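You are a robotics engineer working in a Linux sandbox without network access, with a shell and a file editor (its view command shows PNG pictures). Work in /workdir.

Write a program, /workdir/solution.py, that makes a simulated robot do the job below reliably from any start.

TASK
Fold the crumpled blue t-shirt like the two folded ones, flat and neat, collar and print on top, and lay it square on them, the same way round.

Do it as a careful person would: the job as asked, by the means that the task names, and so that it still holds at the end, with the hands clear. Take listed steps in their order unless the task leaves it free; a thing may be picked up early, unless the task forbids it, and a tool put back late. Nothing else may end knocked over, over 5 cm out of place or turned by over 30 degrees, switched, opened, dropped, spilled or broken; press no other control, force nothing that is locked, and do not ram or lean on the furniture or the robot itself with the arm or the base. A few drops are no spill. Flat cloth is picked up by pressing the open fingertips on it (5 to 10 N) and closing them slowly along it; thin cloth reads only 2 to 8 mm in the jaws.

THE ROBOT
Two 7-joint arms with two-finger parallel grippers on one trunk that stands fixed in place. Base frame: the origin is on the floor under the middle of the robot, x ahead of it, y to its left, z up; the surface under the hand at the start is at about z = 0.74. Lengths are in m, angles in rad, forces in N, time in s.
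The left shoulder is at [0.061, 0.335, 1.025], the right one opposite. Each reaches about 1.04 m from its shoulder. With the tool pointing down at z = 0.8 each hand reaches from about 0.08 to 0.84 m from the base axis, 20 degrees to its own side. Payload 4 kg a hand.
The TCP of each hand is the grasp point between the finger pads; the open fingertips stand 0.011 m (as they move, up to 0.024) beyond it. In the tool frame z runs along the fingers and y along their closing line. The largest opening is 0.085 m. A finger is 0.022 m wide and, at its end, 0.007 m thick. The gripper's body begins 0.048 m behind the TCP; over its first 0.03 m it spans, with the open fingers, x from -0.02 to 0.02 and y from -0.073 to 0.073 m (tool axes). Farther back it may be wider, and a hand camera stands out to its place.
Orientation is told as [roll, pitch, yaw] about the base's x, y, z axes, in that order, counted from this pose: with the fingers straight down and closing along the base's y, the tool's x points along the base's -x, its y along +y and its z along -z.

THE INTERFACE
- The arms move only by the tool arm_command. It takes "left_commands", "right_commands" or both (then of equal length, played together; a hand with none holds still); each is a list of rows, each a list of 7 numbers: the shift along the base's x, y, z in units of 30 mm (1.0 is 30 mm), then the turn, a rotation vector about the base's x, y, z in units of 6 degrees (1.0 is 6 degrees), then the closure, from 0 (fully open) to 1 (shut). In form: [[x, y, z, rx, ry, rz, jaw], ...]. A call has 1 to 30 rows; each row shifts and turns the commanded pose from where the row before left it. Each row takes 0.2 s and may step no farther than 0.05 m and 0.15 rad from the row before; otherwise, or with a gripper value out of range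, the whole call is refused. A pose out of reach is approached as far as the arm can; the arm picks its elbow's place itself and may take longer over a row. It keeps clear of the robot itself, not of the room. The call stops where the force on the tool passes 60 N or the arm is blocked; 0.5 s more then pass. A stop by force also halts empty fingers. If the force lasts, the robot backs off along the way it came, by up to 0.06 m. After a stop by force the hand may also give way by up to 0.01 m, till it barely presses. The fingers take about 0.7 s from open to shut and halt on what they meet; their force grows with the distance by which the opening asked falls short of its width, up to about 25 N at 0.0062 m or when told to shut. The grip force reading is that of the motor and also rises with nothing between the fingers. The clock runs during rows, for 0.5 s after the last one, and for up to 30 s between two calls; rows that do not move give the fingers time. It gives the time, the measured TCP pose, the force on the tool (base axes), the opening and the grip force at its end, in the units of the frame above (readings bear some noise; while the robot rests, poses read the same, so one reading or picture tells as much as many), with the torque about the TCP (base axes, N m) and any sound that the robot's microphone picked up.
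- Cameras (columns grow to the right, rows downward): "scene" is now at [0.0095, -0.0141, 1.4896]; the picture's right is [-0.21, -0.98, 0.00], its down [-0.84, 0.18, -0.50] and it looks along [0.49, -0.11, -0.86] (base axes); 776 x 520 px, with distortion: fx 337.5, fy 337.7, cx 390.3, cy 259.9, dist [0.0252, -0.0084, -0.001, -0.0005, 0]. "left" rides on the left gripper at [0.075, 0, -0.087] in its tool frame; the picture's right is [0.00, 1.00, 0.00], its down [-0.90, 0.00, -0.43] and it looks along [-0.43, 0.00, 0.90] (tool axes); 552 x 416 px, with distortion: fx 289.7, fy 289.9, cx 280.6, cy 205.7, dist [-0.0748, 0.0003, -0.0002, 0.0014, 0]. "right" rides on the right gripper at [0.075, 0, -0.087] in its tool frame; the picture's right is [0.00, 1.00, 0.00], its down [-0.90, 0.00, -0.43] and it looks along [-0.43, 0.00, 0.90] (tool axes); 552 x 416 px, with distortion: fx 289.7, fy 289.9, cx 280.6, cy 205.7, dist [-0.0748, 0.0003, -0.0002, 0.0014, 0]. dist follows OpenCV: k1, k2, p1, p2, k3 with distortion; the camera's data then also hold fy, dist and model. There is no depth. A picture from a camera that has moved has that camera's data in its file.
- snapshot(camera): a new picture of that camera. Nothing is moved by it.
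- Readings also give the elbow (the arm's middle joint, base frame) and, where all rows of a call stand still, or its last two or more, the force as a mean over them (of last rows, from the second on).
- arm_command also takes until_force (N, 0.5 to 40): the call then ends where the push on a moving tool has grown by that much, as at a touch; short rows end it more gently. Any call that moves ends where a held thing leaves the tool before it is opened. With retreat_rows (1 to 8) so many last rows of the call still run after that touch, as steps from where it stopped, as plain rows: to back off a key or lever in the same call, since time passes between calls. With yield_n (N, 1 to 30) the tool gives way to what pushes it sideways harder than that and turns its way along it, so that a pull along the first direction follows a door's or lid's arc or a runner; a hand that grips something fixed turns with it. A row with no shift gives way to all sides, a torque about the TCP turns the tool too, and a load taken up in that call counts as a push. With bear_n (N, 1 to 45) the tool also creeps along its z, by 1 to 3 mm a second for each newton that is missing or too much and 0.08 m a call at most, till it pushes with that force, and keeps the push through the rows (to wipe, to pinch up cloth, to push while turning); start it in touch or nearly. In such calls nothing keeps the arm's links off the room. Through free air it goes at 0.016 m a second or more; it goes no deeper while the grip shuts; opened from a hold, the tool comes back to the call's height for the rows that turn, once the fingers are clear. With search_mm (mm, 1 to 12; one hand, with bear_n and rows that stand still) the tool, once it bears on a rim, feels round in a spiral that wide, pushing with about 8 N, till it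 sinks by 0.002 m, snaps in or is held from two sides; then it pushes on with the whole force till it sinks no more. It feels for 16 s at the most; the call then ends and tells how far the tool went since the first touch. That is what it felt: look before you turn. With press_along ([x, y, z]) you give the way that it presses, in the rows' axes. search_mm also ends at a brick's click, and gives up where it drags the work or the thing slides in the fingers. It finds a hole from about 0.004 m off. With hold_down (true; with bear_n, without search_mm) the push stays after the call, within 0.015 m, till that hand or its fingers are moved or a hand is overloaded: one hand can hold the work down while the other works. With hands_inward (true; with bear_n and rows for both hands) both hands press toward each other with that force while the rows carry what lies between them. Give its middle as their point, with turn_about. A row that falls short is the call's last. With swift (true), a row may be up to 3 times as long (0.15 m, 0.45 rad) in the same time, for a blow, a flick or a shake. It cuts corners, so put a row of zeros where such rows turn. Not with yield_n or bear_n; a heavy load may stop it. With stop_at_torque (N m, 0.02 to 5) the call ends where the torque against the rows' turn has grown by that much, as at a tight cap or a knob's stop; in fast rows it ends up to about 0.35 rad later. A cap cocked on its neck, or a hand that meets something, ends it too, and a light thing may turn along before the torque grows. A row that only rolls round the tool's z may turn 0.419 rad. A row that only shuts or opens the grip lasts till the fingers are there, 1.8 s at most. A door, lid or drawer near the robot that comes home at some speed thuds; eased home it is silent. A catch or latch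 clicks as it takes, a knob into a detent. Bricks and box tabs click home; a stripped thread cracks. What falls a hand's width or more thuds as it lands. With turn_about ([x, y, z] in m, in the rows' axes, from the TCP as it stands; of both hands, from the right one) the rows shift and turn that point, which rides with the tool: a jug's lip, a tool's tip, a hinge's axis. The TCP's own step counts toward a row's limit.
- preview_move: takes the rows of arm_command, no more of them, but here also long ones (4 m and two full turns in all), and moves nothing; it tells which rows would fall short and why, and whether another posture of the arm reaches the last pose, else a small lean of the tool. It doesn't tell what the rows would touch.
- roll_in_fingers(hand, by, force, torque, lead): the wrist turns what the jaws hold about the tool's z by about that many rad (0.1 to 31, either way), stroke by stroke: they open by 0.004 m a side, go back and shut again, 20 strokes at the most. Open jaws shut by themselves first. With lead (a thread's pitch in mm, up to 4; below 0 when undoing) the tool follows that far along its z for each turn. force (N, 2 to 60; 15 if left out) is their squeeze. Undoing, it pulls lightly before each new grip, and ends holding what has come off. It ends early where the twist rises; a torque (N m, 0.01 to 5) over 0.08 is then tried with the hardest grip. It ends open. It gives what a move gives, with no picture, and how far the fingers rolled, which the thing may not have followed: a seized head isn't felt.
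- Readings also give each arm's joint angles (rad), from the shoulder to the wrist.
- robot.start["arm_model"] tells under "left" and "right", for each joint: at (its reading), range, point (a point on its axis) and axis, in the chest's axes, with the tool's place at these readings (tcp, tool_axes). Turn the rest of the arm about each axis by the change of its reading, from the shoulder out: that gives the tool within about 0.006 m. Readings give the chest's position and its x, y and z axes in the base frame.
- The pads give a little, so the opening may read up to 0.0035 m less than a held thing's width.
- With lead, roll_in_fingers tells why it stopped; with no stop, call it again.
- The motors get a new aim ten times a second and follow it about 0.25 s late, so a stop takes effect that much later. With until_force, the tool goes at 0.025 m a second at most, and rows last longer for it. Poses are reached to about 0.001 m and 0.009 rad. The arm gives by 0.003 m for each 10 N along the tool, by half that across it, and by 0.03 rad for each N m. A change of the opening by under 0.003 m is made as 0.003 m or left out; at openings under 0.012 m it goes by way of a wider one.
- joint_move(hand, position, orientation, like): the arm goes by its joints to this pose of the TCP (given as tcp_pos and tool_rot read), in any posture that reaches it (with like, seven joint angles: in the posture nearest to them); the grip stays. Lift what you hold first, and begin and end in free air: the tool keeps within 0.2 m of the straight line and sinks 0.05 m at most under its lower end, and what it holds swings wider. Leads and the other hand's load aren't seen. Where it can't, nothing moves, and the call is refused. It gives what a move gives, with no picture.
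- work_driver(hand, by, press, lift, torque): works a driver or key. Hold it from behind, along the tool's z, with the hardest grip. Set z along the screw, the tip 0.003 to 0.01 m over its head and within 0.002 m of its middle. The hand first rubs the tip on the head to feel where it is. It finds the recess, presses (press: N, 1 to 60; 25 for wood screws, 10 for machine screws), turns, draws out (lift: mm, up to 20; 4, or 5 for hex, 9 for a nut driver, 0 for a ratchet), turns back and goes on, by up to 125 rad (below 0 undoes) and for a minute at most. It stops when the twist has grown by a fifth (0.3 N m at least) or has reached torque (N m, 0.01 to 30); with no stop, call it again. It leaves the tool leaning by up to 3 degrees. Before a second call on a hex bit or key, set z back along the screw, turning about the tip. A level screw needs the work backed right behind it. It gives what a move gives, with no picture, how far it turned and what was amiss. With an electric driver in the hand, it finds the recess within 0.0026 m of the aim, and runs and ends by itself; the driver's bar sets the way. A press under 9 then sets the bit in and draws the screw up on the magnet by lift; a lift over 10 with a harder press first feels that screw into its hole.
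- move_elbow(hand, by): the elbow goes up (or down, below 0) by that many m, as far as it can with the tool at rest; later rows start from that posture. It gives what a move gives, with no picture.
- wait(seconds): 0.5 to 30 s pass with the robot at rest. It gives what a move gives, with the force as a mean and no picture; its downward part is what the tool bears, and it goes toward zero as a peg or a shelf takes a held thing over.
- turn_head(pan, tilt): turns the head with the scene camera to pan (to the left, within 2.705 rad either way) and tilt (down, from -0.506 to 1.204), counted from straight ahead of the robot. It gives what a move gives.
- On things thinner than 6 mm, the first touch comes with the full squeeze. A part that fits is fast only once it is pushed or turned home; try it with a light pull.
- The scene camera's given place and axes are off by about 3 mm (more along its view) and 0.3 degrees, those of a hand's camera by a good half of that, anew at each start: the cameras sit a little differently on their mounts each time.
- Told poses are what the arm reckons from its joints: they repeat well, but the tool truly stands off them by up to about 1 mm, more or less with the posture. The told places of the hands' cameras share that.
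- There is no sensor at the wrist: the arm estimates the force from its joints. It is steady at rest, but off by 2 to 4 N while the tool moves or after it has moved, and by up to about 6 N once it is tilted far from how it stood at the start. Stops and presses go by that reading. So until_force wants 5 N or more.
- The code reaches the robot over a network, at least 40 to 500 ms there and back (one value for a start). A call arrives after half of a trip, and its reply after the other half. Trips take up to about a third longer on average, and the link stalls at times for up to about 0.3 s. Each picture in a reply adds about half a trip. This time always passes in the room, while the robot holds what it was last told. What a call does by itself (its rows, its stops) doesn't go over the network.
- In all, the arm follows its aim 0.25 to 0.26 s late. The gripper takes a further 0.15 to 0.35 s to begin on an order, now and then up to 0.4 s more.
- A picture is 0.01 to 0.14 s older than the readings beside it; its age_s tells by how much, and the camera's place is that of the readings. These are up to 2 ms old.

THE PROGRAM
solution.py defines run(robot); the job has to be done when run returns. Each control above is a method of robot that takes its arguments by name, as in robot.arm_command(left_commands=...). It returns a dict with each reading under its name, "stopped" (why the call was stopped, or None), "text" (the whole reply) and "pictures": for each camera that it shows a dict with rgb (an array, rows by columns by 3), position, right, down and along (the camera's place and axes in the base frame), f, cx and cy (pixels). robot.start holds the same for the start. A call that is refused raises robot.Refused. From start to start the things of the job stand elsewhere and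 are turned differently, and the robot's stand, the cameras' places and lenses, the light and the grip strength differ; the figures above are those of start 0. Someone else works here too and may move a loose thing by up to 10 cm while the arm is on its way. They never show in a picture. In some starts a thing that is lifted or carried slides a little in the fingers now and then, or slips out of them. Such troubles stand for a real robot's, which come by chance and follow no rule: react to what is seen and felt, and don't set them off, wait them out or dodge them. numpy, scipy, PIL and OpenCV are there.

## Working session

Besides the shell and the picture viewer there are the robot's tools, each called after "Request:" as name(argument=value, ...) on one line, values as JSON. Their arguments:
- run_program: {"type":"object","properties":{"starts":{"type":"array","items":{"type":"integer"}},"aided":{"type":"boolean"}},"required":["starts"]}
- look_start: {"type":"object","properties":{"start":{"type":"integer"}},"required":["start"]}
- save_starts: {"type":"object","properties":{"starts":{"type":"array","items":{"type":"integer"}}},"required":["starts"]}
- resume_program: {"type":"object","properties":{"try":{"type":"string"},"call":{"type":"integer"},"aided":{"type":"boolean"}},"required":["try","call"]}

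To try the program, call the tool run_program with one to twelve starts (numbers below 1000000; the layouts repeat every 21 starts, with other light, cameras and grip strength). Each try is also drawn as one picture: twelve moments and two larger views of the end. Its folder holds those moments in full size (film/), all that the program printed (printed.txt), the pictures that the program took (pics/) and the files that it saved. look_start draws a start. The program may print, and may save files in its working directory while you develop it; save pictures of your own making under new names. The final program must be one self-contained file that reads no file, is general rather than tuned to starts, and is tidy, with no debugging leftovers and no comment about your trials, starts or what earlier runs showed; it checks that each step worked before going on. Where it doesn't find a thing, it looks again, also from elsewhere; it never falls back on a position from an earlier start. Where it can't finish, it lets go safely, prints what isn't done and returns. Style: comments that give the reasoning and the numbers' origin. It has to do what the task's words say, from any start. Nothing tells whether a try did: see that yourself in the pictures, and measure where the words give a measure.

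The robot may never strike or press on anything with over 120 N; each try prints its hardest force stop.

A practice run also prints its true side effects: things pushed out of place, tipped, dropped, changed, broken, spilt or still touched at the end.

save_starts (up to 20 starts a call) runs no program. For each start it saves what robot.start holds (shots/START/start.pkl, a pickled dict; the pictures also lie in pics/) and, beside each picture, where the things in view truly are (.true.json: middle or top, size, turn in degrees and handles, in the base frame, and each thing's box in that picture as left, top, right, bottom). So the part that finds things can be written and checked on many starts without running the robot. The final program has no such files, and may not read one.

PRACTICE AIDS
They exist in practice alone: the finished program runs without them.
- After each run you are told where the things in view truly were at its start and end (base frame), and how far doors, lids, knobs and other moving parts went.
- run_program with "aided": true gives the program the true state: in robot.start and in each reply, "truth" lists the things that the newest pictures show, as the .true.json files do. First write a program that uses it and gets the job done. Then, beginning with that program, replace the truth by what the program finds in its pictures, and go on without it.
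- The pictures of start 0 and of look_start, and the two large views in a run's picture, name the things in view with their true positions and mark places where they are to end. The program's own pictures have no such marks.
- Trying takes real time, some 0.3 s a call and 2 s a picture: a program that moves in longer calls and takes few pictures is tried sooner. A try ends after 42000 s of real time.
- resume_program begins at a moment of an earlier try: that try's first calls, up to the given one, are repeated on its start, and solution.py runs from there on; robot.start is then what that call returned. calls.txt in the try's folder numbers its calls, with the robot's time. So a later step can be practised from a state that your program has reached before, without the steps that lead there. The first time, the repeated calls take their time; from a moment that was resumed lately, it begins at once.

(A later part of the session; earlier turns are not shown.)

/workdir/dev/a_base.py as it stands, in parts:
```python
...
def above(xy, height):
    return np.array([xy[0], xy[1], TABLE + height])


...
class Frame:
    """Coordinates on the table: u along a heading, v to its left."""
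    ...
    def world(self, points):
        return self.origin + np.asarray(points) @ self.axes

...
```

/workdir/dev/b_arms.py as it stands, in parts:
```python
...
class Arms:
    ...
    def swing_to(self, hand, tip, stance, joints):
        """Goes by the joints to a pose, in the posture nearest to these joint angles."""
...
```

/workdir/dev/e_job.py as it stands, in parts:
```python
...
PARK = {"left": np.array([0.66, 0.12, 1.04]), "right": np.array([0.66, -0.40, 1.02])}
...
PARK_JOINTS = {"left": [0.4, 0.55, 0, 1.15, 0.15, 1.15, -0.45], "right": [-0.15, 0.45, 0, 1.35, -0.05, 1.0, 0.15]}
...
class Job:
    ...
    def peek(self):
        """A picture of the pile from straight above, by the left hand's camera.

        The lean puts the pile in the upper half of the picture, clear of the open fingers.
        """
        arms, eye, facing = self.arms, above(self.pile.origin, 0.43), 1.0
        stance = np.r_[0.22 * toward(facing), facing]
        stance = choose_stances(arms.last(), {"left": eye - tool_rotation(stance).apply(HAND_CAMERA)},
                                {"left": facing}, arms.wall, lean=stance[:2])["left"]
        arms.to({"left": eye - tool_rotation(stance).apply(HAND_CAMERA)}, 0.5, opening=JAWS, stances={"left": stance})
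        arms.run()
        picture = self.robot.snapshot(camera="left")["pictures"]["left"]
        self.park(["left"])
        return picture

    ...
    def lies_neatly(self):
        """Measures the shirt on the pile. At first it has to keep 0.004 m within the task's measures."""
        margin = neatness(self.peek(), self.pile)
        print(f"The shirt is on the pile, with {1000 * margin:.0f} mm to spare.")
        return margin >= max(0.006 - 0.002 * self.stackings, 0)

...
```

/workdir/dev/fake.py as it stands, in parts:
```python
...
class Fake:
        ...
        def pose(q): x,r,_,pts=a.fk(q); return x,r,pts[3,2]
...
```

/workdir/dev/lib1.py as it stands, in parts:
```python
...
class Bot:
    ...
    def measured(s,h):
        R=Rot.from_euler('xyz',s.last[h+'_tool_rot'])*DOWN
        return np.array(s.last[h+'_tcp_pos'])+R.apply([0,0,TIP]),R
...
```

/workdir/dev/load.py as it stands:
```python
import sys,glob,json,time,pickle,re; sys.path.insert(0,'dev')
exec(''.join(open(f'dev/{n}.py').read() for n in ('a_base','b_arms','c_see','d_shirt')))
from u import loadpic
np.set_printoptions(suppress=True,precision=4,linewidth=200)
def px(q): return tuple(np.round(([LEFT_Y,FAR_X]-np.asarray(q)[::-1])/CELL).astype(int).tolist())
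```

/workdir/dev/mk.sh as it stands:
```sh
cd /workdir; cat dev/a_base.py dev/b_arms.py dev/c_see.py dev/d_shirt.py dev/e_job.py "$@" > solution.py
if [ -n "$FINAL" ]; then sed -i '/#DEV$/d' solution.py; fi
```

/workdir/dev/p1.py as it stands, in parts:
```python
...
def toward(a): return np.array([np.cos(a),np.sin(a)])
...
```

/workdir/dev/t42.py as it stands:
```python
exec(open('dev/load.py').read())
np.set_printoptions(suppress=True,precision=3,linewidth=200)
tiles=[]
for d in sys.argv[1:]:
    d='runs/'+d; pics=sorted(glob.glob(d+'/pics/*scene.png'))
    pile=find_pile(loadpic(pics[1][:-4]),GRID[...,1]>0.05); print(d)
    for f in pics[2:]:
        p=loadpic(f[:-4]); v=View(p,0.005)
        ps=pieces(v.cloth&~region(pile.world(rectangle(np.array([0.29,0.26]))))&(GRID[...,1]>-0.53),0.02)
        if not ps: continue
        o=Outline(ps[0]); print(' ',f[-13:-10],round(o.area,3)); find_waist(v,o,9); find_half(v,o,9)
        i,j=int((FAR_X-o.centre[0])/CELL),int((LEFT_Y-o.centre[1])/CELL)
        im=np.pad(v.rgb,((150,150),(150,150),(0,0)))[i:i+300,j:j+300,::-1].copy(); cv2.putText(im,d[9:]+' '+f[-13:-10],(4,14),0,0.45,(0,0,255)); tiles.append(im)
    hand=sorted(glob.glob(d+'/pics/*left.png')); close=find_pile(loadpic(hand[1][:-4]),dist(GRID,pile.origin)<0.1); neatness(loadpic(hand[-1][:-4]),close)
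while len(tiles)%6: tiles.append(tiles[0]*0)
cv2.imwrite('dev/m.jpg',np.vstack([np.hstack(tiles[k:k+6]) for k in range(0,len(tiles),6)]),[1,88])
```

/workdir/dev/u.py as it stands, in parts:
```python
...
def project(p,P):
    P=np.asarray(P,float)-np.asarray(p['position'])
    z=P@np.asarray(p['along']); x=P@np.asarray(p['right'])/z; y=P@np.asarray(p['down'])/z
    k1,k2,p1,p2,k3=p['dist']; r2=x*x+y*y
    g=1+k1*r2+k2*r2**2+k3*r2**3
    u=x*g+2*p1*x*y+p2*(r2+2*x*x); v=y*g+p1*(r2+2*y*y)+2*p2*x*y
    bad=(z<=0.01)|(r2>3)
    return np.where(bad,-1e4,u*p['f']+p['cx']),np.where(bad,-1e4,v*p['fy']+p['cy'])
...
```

View /workdir/dev/m.jpg

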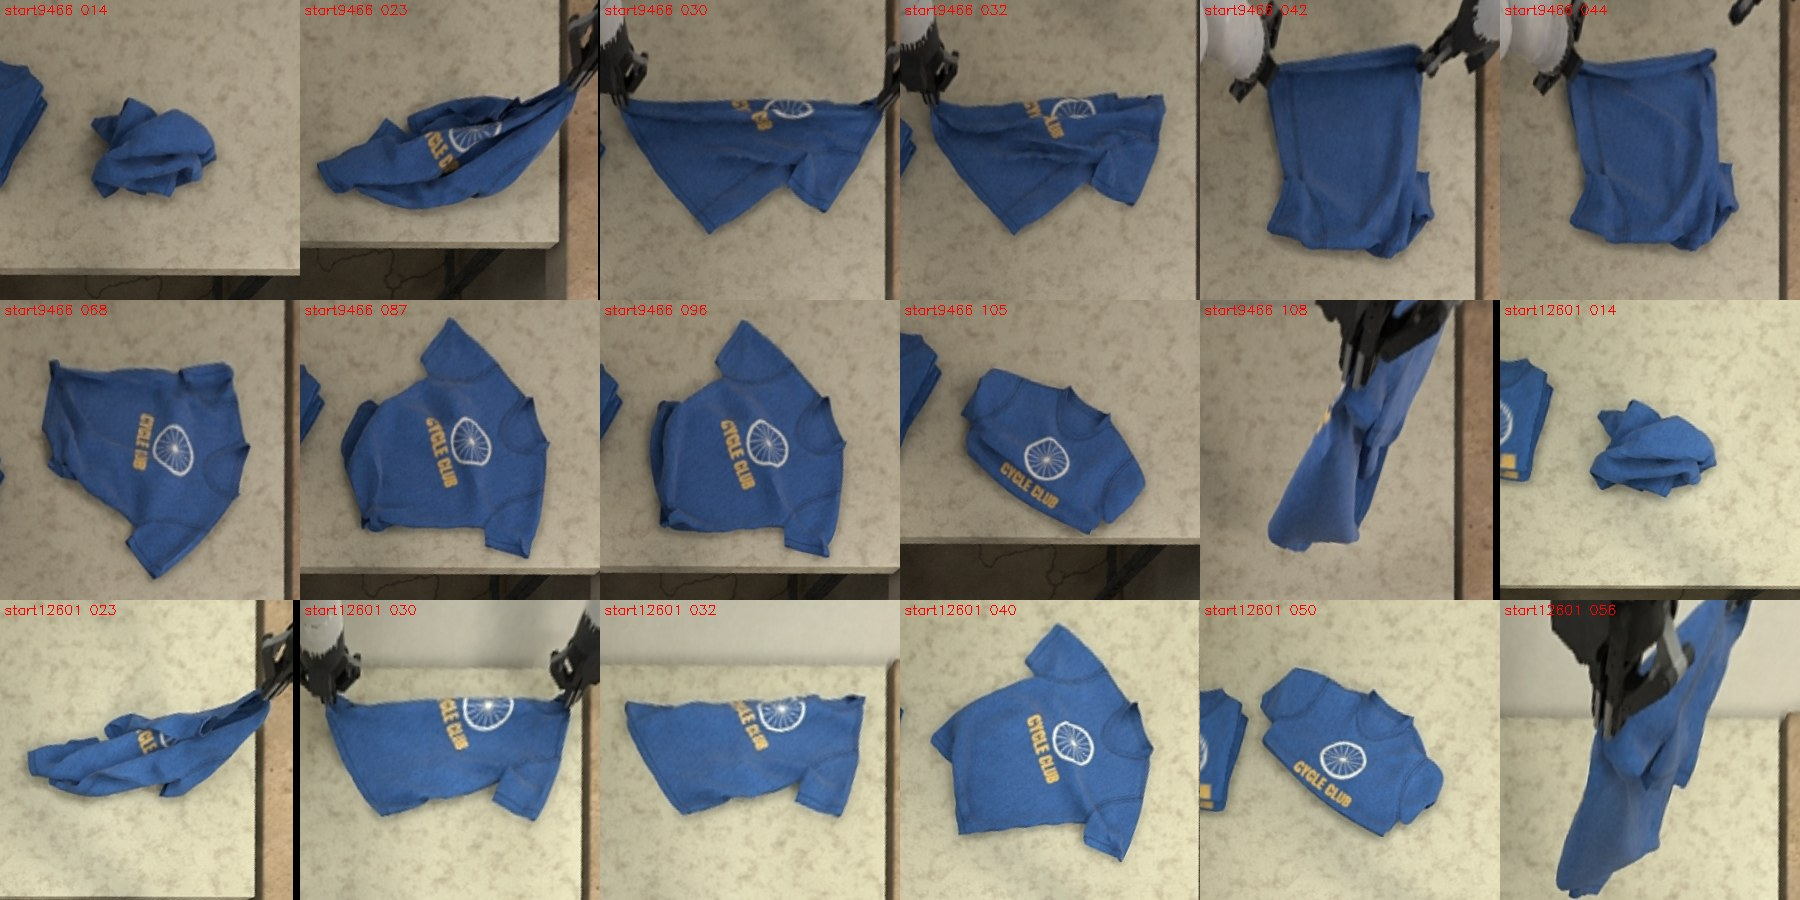

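```bash
cd /workdir; cat > dev/t43.py <<'E'
src=open('dev/fake.py').read().split('import solution')[0]; exec(src)
import types, io, contextlib, json
S=types.ModuleType('S'); exec(''.join(open(f'dev/{n}.py').read() for n in ('a_base','b_arms','c_see','d_shirt','e_job')),S.__dict__)
np.set_printoptions(suppress=True,precision=2,linewidth=200)
FR={k:f for f,ks in {.19:(0,1,10,11,15,18),.246:(9,12),.29:(2,3,6,7,8,13,14,17),.344:(20,),.39:(4,16,19),.496:(5,)}.items() for k in ks}
for k in range(21):
    if not os.path.exists(f'shots/{k}/start.pkl'): continue
    f=Fake(k,[f'shots/{k}/pics/000_scene.png']); job=S.Job(f); job.front=FR[k]; job.arms.wall=job.front+0.7
    t=json.load(open(glob.glob(f'shots/{k}/pics/*scene*.true.json')[0])); t=t if isinstance(t,list) else t.get('things',t)
    t=[x for x in t if 'folded' in x['name']]
    if not t: continue
    t=max(t,key=lambda x:x['centre'][2]); job.pile=S.Frame(t['centre'][:2],np.radians(t['yaw']+90))
    out={}
    def snap(camera):
        tip,rot=job.arms.measured('left'); p=dict(f.start['pictures']['left'])
        p.update(position=tip+rot.apply(S.HAND_CAMERA),right=rot.apply([0,1,0]),down=rot.apply([-.902,0,-.431]),along=rot.apply([-.431,0,.902]))
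        pts=np.array([S.above(q,0.06) for q in job.pile.world([(-.115,-.095),(.1,-.095),(.115,0),(.1,.095),(-.115,.095)])])
        c,r=S.project(p,pts); out.update(lean=job.arms.pose['left'][3:5],rows=(int(r.min()),int(r.max())),cols=(int(c.min()),int(c.max())),elbow=np.array(f.s['left_elbow']),off=p['position'][:2]-job.pile.origin)
        return dict(pictures={camera:p})
    f.snapshot=snap; b=io.StringIO()
    with contextlib.redirect_stdout(b):
        for h in ('right','left'): job.arms.swing_to(h,S.PARK[h],S.PARK_STANCE,S.PARK_JOINTS[h])
        job.peek()
    print(k,job.pile.origin,*[f'{a} {v}' for a,v in out.items()],sorted({l.strip() for l in b.getvalue().split('\n') if 'WARN' in l}))
E
python3 dev/t43.py
```

```text
0 [0.44 0.21] lean [-0.08  0.32] rows (24, 248) cols (238, 468) elbow [0.16 0.25 1.43] off [-0. -0.] []
1 [0.53 0.22] lean [0.08 0.24] rows (40, 245) cols (186, 399) elbow [0.19 0.24 1.41] off [ 0. -0.] []
2 [0.53 0.2 ] lean [0.08 0.16] rows (10, 232) cols (168, 391) elbow [0.19 0.24 1.41] off [-0. -0.] []
3 [0.49 0.26] lean [0.   0.32] rows (39, 263) cols (217, 445) elbow [0.17 0.25 1.42] off [-0. -0.] []
4 [0.71 0.2 ] lean [0.24 0.16] rows (57, 247) cols (133, 338) elbow [0.33 0.2  1.32] off [0. 0.] []
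5 [0.69 0.24] lean [0.16 0.16] rows (21, 251) cols (147, 374) elbow [0.31 0.23 1.35] off [-0. -0.] []
6 [0.52 0.21] lean [0.08 0.24] rows (55, 230) cols (197, 391) elbow [0.18 0.24 1.42] off [0. 0.] []
7 [0.47 0.25] lean [-0.08  0.24] rows (5, 220) cols (227, 446) elbow [0.17 0.26 1.43] off [0. 0.] []
8 [0.63 0.24] lean [0.16 0.16] rows (41, 232) cols (154, 357) elbow [0.26 0.23 1.38] off [-0. -0.] []
9 [0.44 0.22] lean [-0.16  0.24] rows (-22, 224) cols (245, 489) elbow [0.16 0.26 1.43] off [ 0. -0.] []
10 [0.51 0.23] lean [0.   0.16] rows (-5, 225) cols (202, 419) elbow [0.19 0.25 1.42] off [-0. -0.] []
11 [0.47 0.18] lean [0.   0.24] rows (14, 244) cols (203, 433) elbow [0.17 0.23 1.42] off [-0. -0.] []
12 [0.49 0.26] lean [-0.08  0.24] rows (-2, 230) cols (223, 456) elbow [0.18 0.26 1.42] off [-0.  0.] []
13 [0.57 0.19] lean [0.16 0.16] rows (22, 251) cols (153, 373) elbow [0.21 0.22 1.4 ] off [-0.  0.] []
14 [0.59 0.25] lean [0.16 0.16] rows (30, 242) cols (148, 367) elbow [0.22 0.25 1.41] off [-0.  0.] []
15 [0.52 0.21] lean [0.08 0.24] rows (37, 249) cols (185, 402) elbow [0.19 0.23 1.41] off [ 0. -0.] []
16 [0.69 0.2 ] lean [0.16 0.16] rows (47, 226) cols (159, 356) elbow [0.32 0.2  1.33] off [-0. -0.] []
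17 [0.52 0.23] lean [0.08 0.24] rows (31, 259) cols (189, 409) elbow [0.18 0.24 1.42] off [-0. -0.] []
18 [0.4  0.21] lean [-0.16  0.4 ] rows (34, 270) cols (274, 516) elbow [0.15 0.25 1.43] off [-0.  0.] []
19 [0.63 0.2 ] lean [0.16 0.16] rows (53, 221) cols (163, 357) elbow [0.26 0.22 1.38] off [-0. -0.] []
```

```bash
cd /workdir; cp dev/e_job.py dev/old_e_job_034.py; python3 - <<'E'
def sub(path, old, new):
    s=open(path).read(); assert s.count(old)==1, (path, old, s.count(old)); open(path,'w').write(s.replace(old,new))
P='dev/e_job.py'
sub(P,'''        The lean puts the pile in the upper half of the picture, clear of the open fingers.
        """
        arms, eye, facing = self.arms, above(self.pile.origin, 0.43), 1.0
''','''        The lean puts the pile in the upper half of the picture, clear of the open fingers. Near
        the robot the hand can lean less, so the eye is 0.02 m ahead, to keep the far corner in view.
        """
        arms, facing = self.arms, 1.0
        eye = above(self.pile.origin + 0.02 * toward(facing), 0.44)
''')
sub(P,'At first it has to keep 0.004 m within','At first it has to keep 0.007 m within')
sub(P,'max(0.006 - 0.002 * self.stackings, 0)','max(0.01 - 0.003 * self.stackings, 0)')
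E
python3 dev/t43.py
```

```text
0 [0.44 0.21] lean [-0.08  0.32] rows (45, 259) cols (240, 462) elbow [0.16 0.25 1.43] off [0.01 0.02] []
1 [0.53 0.22] lean [0.08 0.24] rows (60, 257) cols (190, 395) elbow [0.19 0.24 1.41] off [0.01 0.02] []
2 [0.53 0.2 ] lean [0.08 0.16] rows (31, 243) cols (172, 387) elbow [0.19 0.25 1.41] off [0.01 0.02] []
3 [0.49 0.26] lean [-0.08  0.16] rows (-6, 221) cols (213, 438) elbow [0.18 0.27 1.42] off [0.01 0.02] []
4 [0.71 0.2 ] lean [0.24 0.08] rows (53, 241) cols (119, 323) elbow [0.34 0.22 1.32] off [0.01 0.02] []
5 [0.69 0.24] lean [0.16 0.16] rows (42, 261) cols (151, 370) elbow [0.32 0.23 1.34] off [0.01 0.02] []
6 [0.52 0.21] lean [0.08 0.24] rows (74, 242) cols (200, 387) elbow [0.18 0.25 1.42] off [0.01 0.02] []
7 [0.47 0.25] lean [-0.08  0.24] rows (27, 231) cols (230, 441) elbow [0.17 0.26 1.43] off [0.01 0.02] []
8 [0.63 0.24] lean [0.16 0.16] rows (61, 244) cols (158, 354) elbow [0.27 0.24 1.38] off [0.01 0.02] []
9 [0.44 0.22] lean [-0.16  0.24] rows (0, 235) cols (248, 483) elbow [0.17 0.26 1.43] off [0.01 0.02] []
10 [0.51 0.23] lean [0.   0.16] rows (15, 235) cols (205, 414) elbow [0.19 0.26 1.42] off [0.01 0.02] []
11 [0.47 0.18] lean [0.   0.24] rows (35, 255) cols (207, 428) elbow [0.17 0.24 1.42] off [0.01 0.02] []
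12 [0.49 0.26] lean [-0.08  0.16] rows (-6, 220) cols (213, 437) elbow [0.18 0.27 1.42] off [0.01 0.02] []
13 [0.57 0.19] lean [0.16 0.16] rows (42, 262) cols (157, 370) elbow [0.22 0.23 1.4 ] off [0.01 0.02] []
14 [0.59 0.25] lean [0.16 0.16] rows (50, 253) cols (152, 363) elbow [0.22 0.25 1.41] off [0.01 0.02] []
15 [0.52 0.21] lean [0.08 0.16] rows (33, 241) cols (173, 385) elbow [0.19 0.25 1.42] off [0.01 0.02] []
16 [0.69 0.2 ] lean [0.16 0.08] rows (44, 220) cols (145, 341) elbow [0.33 0.22 1.33] off [0.01 0.02] []
17 [0.52 0.23] lean [0.08 0.24] rows (51, 269) cols (192, 405) elbow [0.19 0.25 1.42] off [0.01 0.02] []
18 [0.4  0.21] lean [-0.16  0.4 ] rows (54, 281) cols (276, 510) elbow [0.15 0.25 1.43] off [0.01 0.02] []
19 [0.63 0.2 ] lean [0.16 0.16] rows (72, 233) cols (167, 354) elbow [0.26 0.22 1.38] off [0.01 0.02] []
```

```bash
cd /workdir; cp dev/old_e_job_034.py dev/e_job.py; python3 - <<'E'
def sub(path, old, new):
    s=open(path).read(); assert s.count(old)==1, (path, old, s.count(old)); open(path,'w').write(s.replace(old,new))
P='dev/e_job.py'
sub(P,'''        The lean puts the pile in the upper half of the picture, clear of the open fingers.
        """
        arms, eye, facing = self.arms, above(self.pile.origin, 0.43), 1.0
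''','''        The lean puts the pile in the upper half of the picture, clear of the open fingers. Near
        the robot the hand can lean less, so the eye is 0.025 m ahead, to keep the far corner in view.
        """
        arms, eye, facing = self.arms, above(self.pile.origin + [0.025, 0], 0.43), 1.0
''')
sub(P,'At first it has to keep 0.004 m within','At first it has to keep 0.007 m within')
sub(P,'max(0.006 - 0.002 * self.stackings, 0)','max(0.01 - 0.003 * self.stackings, 0)')
E
python3 dev/t43.py
```

```text
0 [0.44 0.21] lean [0.   0.32] rows (53, 268) cols (203, 423) elbow [0.16 0.24 1.42] off [ 0.02 -0.  ] []
1 [0.53 0.22] lean [0.08 0.16] rows (27, 236) cols (155, 369) elbow [0.21 0.24 1.41] off [ 0.03 -0.  ] []
2 [0.53 0.2 ] lean [0.16 0.16] rows (38, 255) cols (131, 353) elbow [0.2  0.24 1.41] off [ 0.02 -0.  ] []
3 [0.49 0.26] lean [0.   0.16] rows (2, 231) cols (173, 400) elbow [0.19 0.26 1.42] off [ 0.02 -0.  ] []
4 [0.71 0.2 ] lean [0.32 0.16] rows (82, 275) cols (93, 305) elbow [0.34 0.2  1.31] off [ 0.02 -0.  ] []
5 [0.69 0.24] lean [0.16 0.08] rows (8, 241) cols (114, 345) elbow [0.33 0.24 1.33] off [ 0.03 -0.  ] []
6 [0.52 0.21] lean [0.08 0.16] rows (43, 221) cols (164, 361) elbow [0.2  0.24 1.41] off [ 0.02 -0.  ] []
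7 [0.47 0.25] lean [0.   0.32] rows (59, 261) cols (206, 417) elbow [0.18 0.25 1.42] off [ 0.03 -0.  ] []
8 [0.63 0.24] lean [0.16 0.16] rows (53, 242) cols (138, 341) elbow [0.28 0.23 1.37] off [ 0.02 -0.  ] []
9 [0.44 0.22] lean [-0.08  0.24] rows (9, 243) cols (211, 440) elbow [0.17 0.25 1.42] off [0.02 0.  ] []
10 [0.51 0.23] lean [0.08 0.16] rows (23, 245) cols (167, 375) elbow [0.19 0.25 1.42] off [ 0.03 -0.  ] []
11 [0.47 0.18] lean [0.08 0.24] rows (42, 265) cols (168, 391) elbow [0.18 0.23 1.42] off [0.03 0.  ] []
12 [0.49 0.26] lean [0.   0.24] rows (27, 250) cols (189, 412) elbow [0.19 0.25 1.42] off [0.02 0.  ] []
13 [0.57 0.19] lean [0.16 0.16] rows (34, 261) cols (138, 357) elbow [0.23 0.22 1.39] off [0.03 0.  ] []
14 [0.59 0.25] lean [0.16 0.16] rows (42, 252) cols (132, 350) elbow [0.24 0.24 1.4 ] off [0.02 0.  ] []
15 [0.52 0.21] lean [0.08 0.16] rows (24, 239) cols (153, 372) elbow [0.2  0.24 1.41] off [0.03 0.  ] []
16 [0.69 0.2 ] lean [0.24 0.16] rows (74, 252) cols (120, 319) elbow [0.33 0.2  1.32] off [ 0.02 -0.  ] []
17 [0.52 0.23] lean [0.08 0.16] rows (19, 247) cols (160, 379) elbow [0.2  0.25 1.41] off [ 0.02 -0.  ] []
18 [0.4  0.21] lean [-0.08  0.4 ] rows (62, 287) cols (240, 465) elbow [0.15 0.24 1.43] off [0.02 0.  ] []
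19 [0.63 0.2 ] lean [0.16 0.16] rows (64, 231) cols (146, 340) elbow [0.28 0.21 1.36] off [ 0.03 -0.  ] []
```

```bash
cd /workdir; FINAL=1 sh dev/mk.sh; diff dev/final_033.py solution.py; awk 'length>120{print FNR}' solution.py; python3 -m py_compile solution.py && cp solution.py dev/final_035.py
```

```text
658c658,659
<         The lean puts the pile in the upper half of the picture, clear of the open fingers.
---
>         The lean puts the pile in the upper half of the picture, clear of the open fingers. Near
>         the robot the hand can lean less, so the eye is 0.025 m ahead, to keep the far corner in view.
660c661
<         arms, eye, facing = self.arms, above(self.pile.origin, 0.43), 1.0
---
>         arms, eye, facing = self.arms, above(self.pile.origin + [0.025, 0], 0.43), 1.0
1082c1083
<         """Measures the shirt on the pile. At first it has to keep 0.004 m within the task's measures."""
---
>         """Measures the shirt on the pile. At first it has to keep 0.007 m within the task's measures."""
1085c1086
<         return margin >= max(0.006 - 0.002 * self.stackings, 0)
---
>         return margin >= max(0.01 - 0.003 * self.stackings, 0)
```

Request:
run_program(starts=[21018,31520,42010,52511])

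```text
start 21018: the program ran to its end; ended at 207 s after 66 calls; force stops 0; side effects: none; picture: runs/035_start21018/film.png
truly, at the start (base frame, m): blue t-shirt middle [0.357, -0.097, 0.765], its own corners (two of the hem, then the upper outer ends) [[0.293, -0.12, 0.742], [0.363, -0.121, 0.767], [0.31, -0.028, 0.741], [0.361, -0.177, 0.741]], the middle of its top edge [0.401, -0.006, 0.741], 21% lying open; folded blue t-shirt middle [0.398, 0.209, 0.771], turned -64.0 degrees; folded blue t-shirt middle [0.4, 0.198, 0.75], turned -66.0 degrees
truly, at the end (base frame, m): blue t-shirt middle [0.395, 0.209, 0.793], its own corners (two of the hem, then the upper outer ends) [[0.446, 0.248, 0.783], [0.492, 0.192, 0.787], [0.408, 0.253, 0.791], [0.412, 0.2, 0.782]], the middle of its top edge [0.515, 0.261, 0.783], 32% lying open; folded blue t-shirt middle [0.398, 0.209, 0.771], turned -64.0 degrees; folded blue t-shirt middle [0.4, 0.198, 0.75], turned -66.0 degrees
The shirt is on the pile, with 13 mm to spare.

start 31520: the program ran to its end; ended at 702 s after 267 calls; force stops 0; side effects: none; picture: runs/035_start31520/film.png
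truly, at the start (base frame, m): blue t-shirt middle [0.609, -0.072, 0.765], its own corners (two of the hem, then the upper outer ends) [[0.541, -0.072, 0.742], [0.607, -0.097, 0.767], [0.589, 0.009, 0.741], [0.585, -0.149, 0.741]], the middle of its top edge [0.682, -0.002, 0.741], 21% lying open; folded blue t-shirt middle [0.669, 0.239, 0.771], turned -61.0 degrees; folded blue t-shirt middle [0.671, 0.228, 0.75], turned -64.0 degrees
truly, at the end (base frame, m): blue t-shirt middle [0.665, 0.236, 0.793], its own corners (two of the hem, then the upper outer ends) [[0.717, 0.28, 0.787], [0.766, 0.236, 0.788], [0.702, 0.266, 0.791], [0.716, 0.231, 0.783]], the middle of its top edge [0.768, 0.287, 0.783], 31% lying open; folded blue t-shirt middle [0.67, 0.239, 0.771], turned -61.0 degrees; folded blue t-shirt middle [0.672, 0.228, 0.75], turned -64.0 degrees
Setback: the cloth is not in the fingers
The shirt is on the pile, with 2 mm to spare.
The shirt is on the pile, with -4 mm to spare.
The shirt is on the pile, with 8 mm to spare.

start 42010: the program ran to its end; ended at 175 s after 64 calls; force stops 0; side effects: none; picture: runs/035_start42010/film.png
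truly, at the start (base frame, m): blue t-shirt middle [0.421, -0.102, 0.765], its own corners (two of the hem, then the upper outer ends) [[0.354, -0.093, 0.742], [0.416, -0.127, 0.767], [0.411, -0.019, 0.741], [0.388, -0.175, 0.741]], the middle of its top edge [0.502, -0.041, 0.741], 21% lying open; folded blue t-shirt middle [0.514, 0.225, 0.771], turned -59.0 degrees; folded blue t-shirt middle [0.516, 0.214, 0.75], turned -62.0 degrees
truly, at the end (base frame, m): blue t-shirt middle [0.504, 0.219, 0.792], its own corners (two of the hem, then the upper outer ends) [[0.576, 0.284, 0.784], [0.585, 0.208, 0.791], [0.516, 0.251, 0.79], [0.538, 0.198, 0.783]], the middle of its top edge [0.603, 0.279, 0.784], 30% lying open; folded blue t-shirt middle [0.514, 0.225, 0.771], turned -59.0 degrees; folded blue t-shirt middle [0.516, 0.214, 0.75], turned -62.0 degrees
The shirt is on the pile, with 11 mm to spare.

start 52511: the program ran to its end; ended at 252 s after 95 calls; force stops 0; side effects: none; picture: runs/035_start52511/film.png
truly, at the start (base frame, m): blue t-shirt middle [0.453, -0.076, 0.765], its own corners (two of the hem, then the upper outer ends) [[0.386, -0.065, 0.742], [0.447, -0.1, 0.767], [0.445, 0.007, 0.741], [0.418, -0.148, 0.741]], the middle of its top edge [0.535, -0.017, 0.741], 21% lying open; folded blue t-shirt middle [0.471, 0.179, 0.771], turned -83.0 degrees; folded blue t-shirt middle [0.473, 0.174, 0.75], turned -86.0 degrees
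truly, at the end (base frame, m): blue t-shirt middle [0.465, 0.176, 0.793], its own corners (two of the hem, then the upper outer ends) [[0.519, 0.197, 0.792], [0.55, 0.163, 0.783], [0.492, 0.207, 0.796], [0.483, 0.147, 0.782]], the middle of its top edge [0.589, 0.191, 0.783], 30% lying open; folded blue t-shirt middle [0.471, 0.178, 0.771], turned -83.0 degrees; folded blue t-shirt middle [0.473, 0.174, 0.75], turned -86.0 degrees
The shirt is on the pile, with 13 mm to spare.
```

```bash
cd /workdir; cmp solution.py dev/final_035.py && echo same; python3 dev/fin.py 035; cp dev/m.jpg dev/m1.jpg; python3 dev/t42.py 035_start31520 | cut -c1-260 | sed 's/waist \[\[.*\]\] /waist /'; cp dev/m.jpg dev/m2.jpg; python3 -c "
from PIL import Image; print(Image.open('/workdir/dev/m2.jpg').size)"; ls -ld --time-style=full-iso runs/035_*/pics | cut -c30-
```

```text
same
runs/035_start31520
  013 0.034
  019 0.034
  026 0.046
  035 0.089
  037 0.082
  047 0.134
waist -76.0 seen [ 0.279  0.134  0.003  0.002  0.075 -0.003  0.037] error 0.8
  056 0.079
half [ 0.419 -0.046] -37.4 seen [ 0.101  0.005  0.241 -0.008 -0.004  0.093  0.163  0.15 ] error 7.2 area 0.079
  061 0.076
  103 0.036
  106 0.032
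  112 0.032
  114 0.033
  120 0.066
  123 0.067
half [ 0.885 -0.398] 128.2 seen [0.054 0.028 0.268 0.04  0.    0.    0.109 0.094] error 159.3 area 0.0665
  136 0.129
  143 0.132
waist -88.5 seen [ 0.279  0.132  0.003  0.005  0.074  0.002 -0.041] error 1.9
  153 0.08
half [ 0.422 -0.047] -36.7 seen [ 0.104  0.006  0.245 -0.008  0.     0.1    0.155  0.159] error 9.5 area 0.0795
  159 0.092
  197 0.046
  200 0.046
  206 0.075
half [ 0.955 -0.279] -174.5 seen [ 0.067  0.005  0.326  0.016 -0.033  0.072  0.091  0.194] error 188.8 area 0.0746
  208 0.072
  216 0.062
  219 0.072
  238 0.089
  249 0.1
  266 0.126
waist -79.6 seen [ 0.28   0.126  0.001  0.006  0.083 -0.001  0.016] error 3.3
  274 0.076
half [ 0.423 -0.048] -36.3 seen [ 0.098  0.004  0.23  -0.018  0.006  0.105  0.164  0.156] error 6.0 area 0.0757
  278 0.086
packet u -0.12 0.115 v -0.103 0.098 wheel [ 0.017 -0.001] margins [13  8 20 13 24 19 16 11 22 14]
(1800, 1500)
 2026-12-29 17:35:37.382906977 +0000 runs/035_start21018/pics
 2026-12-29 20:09:00.916647372 +0000 runs/035_start31520/pics
 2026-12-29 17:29:45.778014276 +0000 runs/035_start42010/pics
 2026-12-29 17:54:15.766620027 +0000 runs/035_start52511/pics
```

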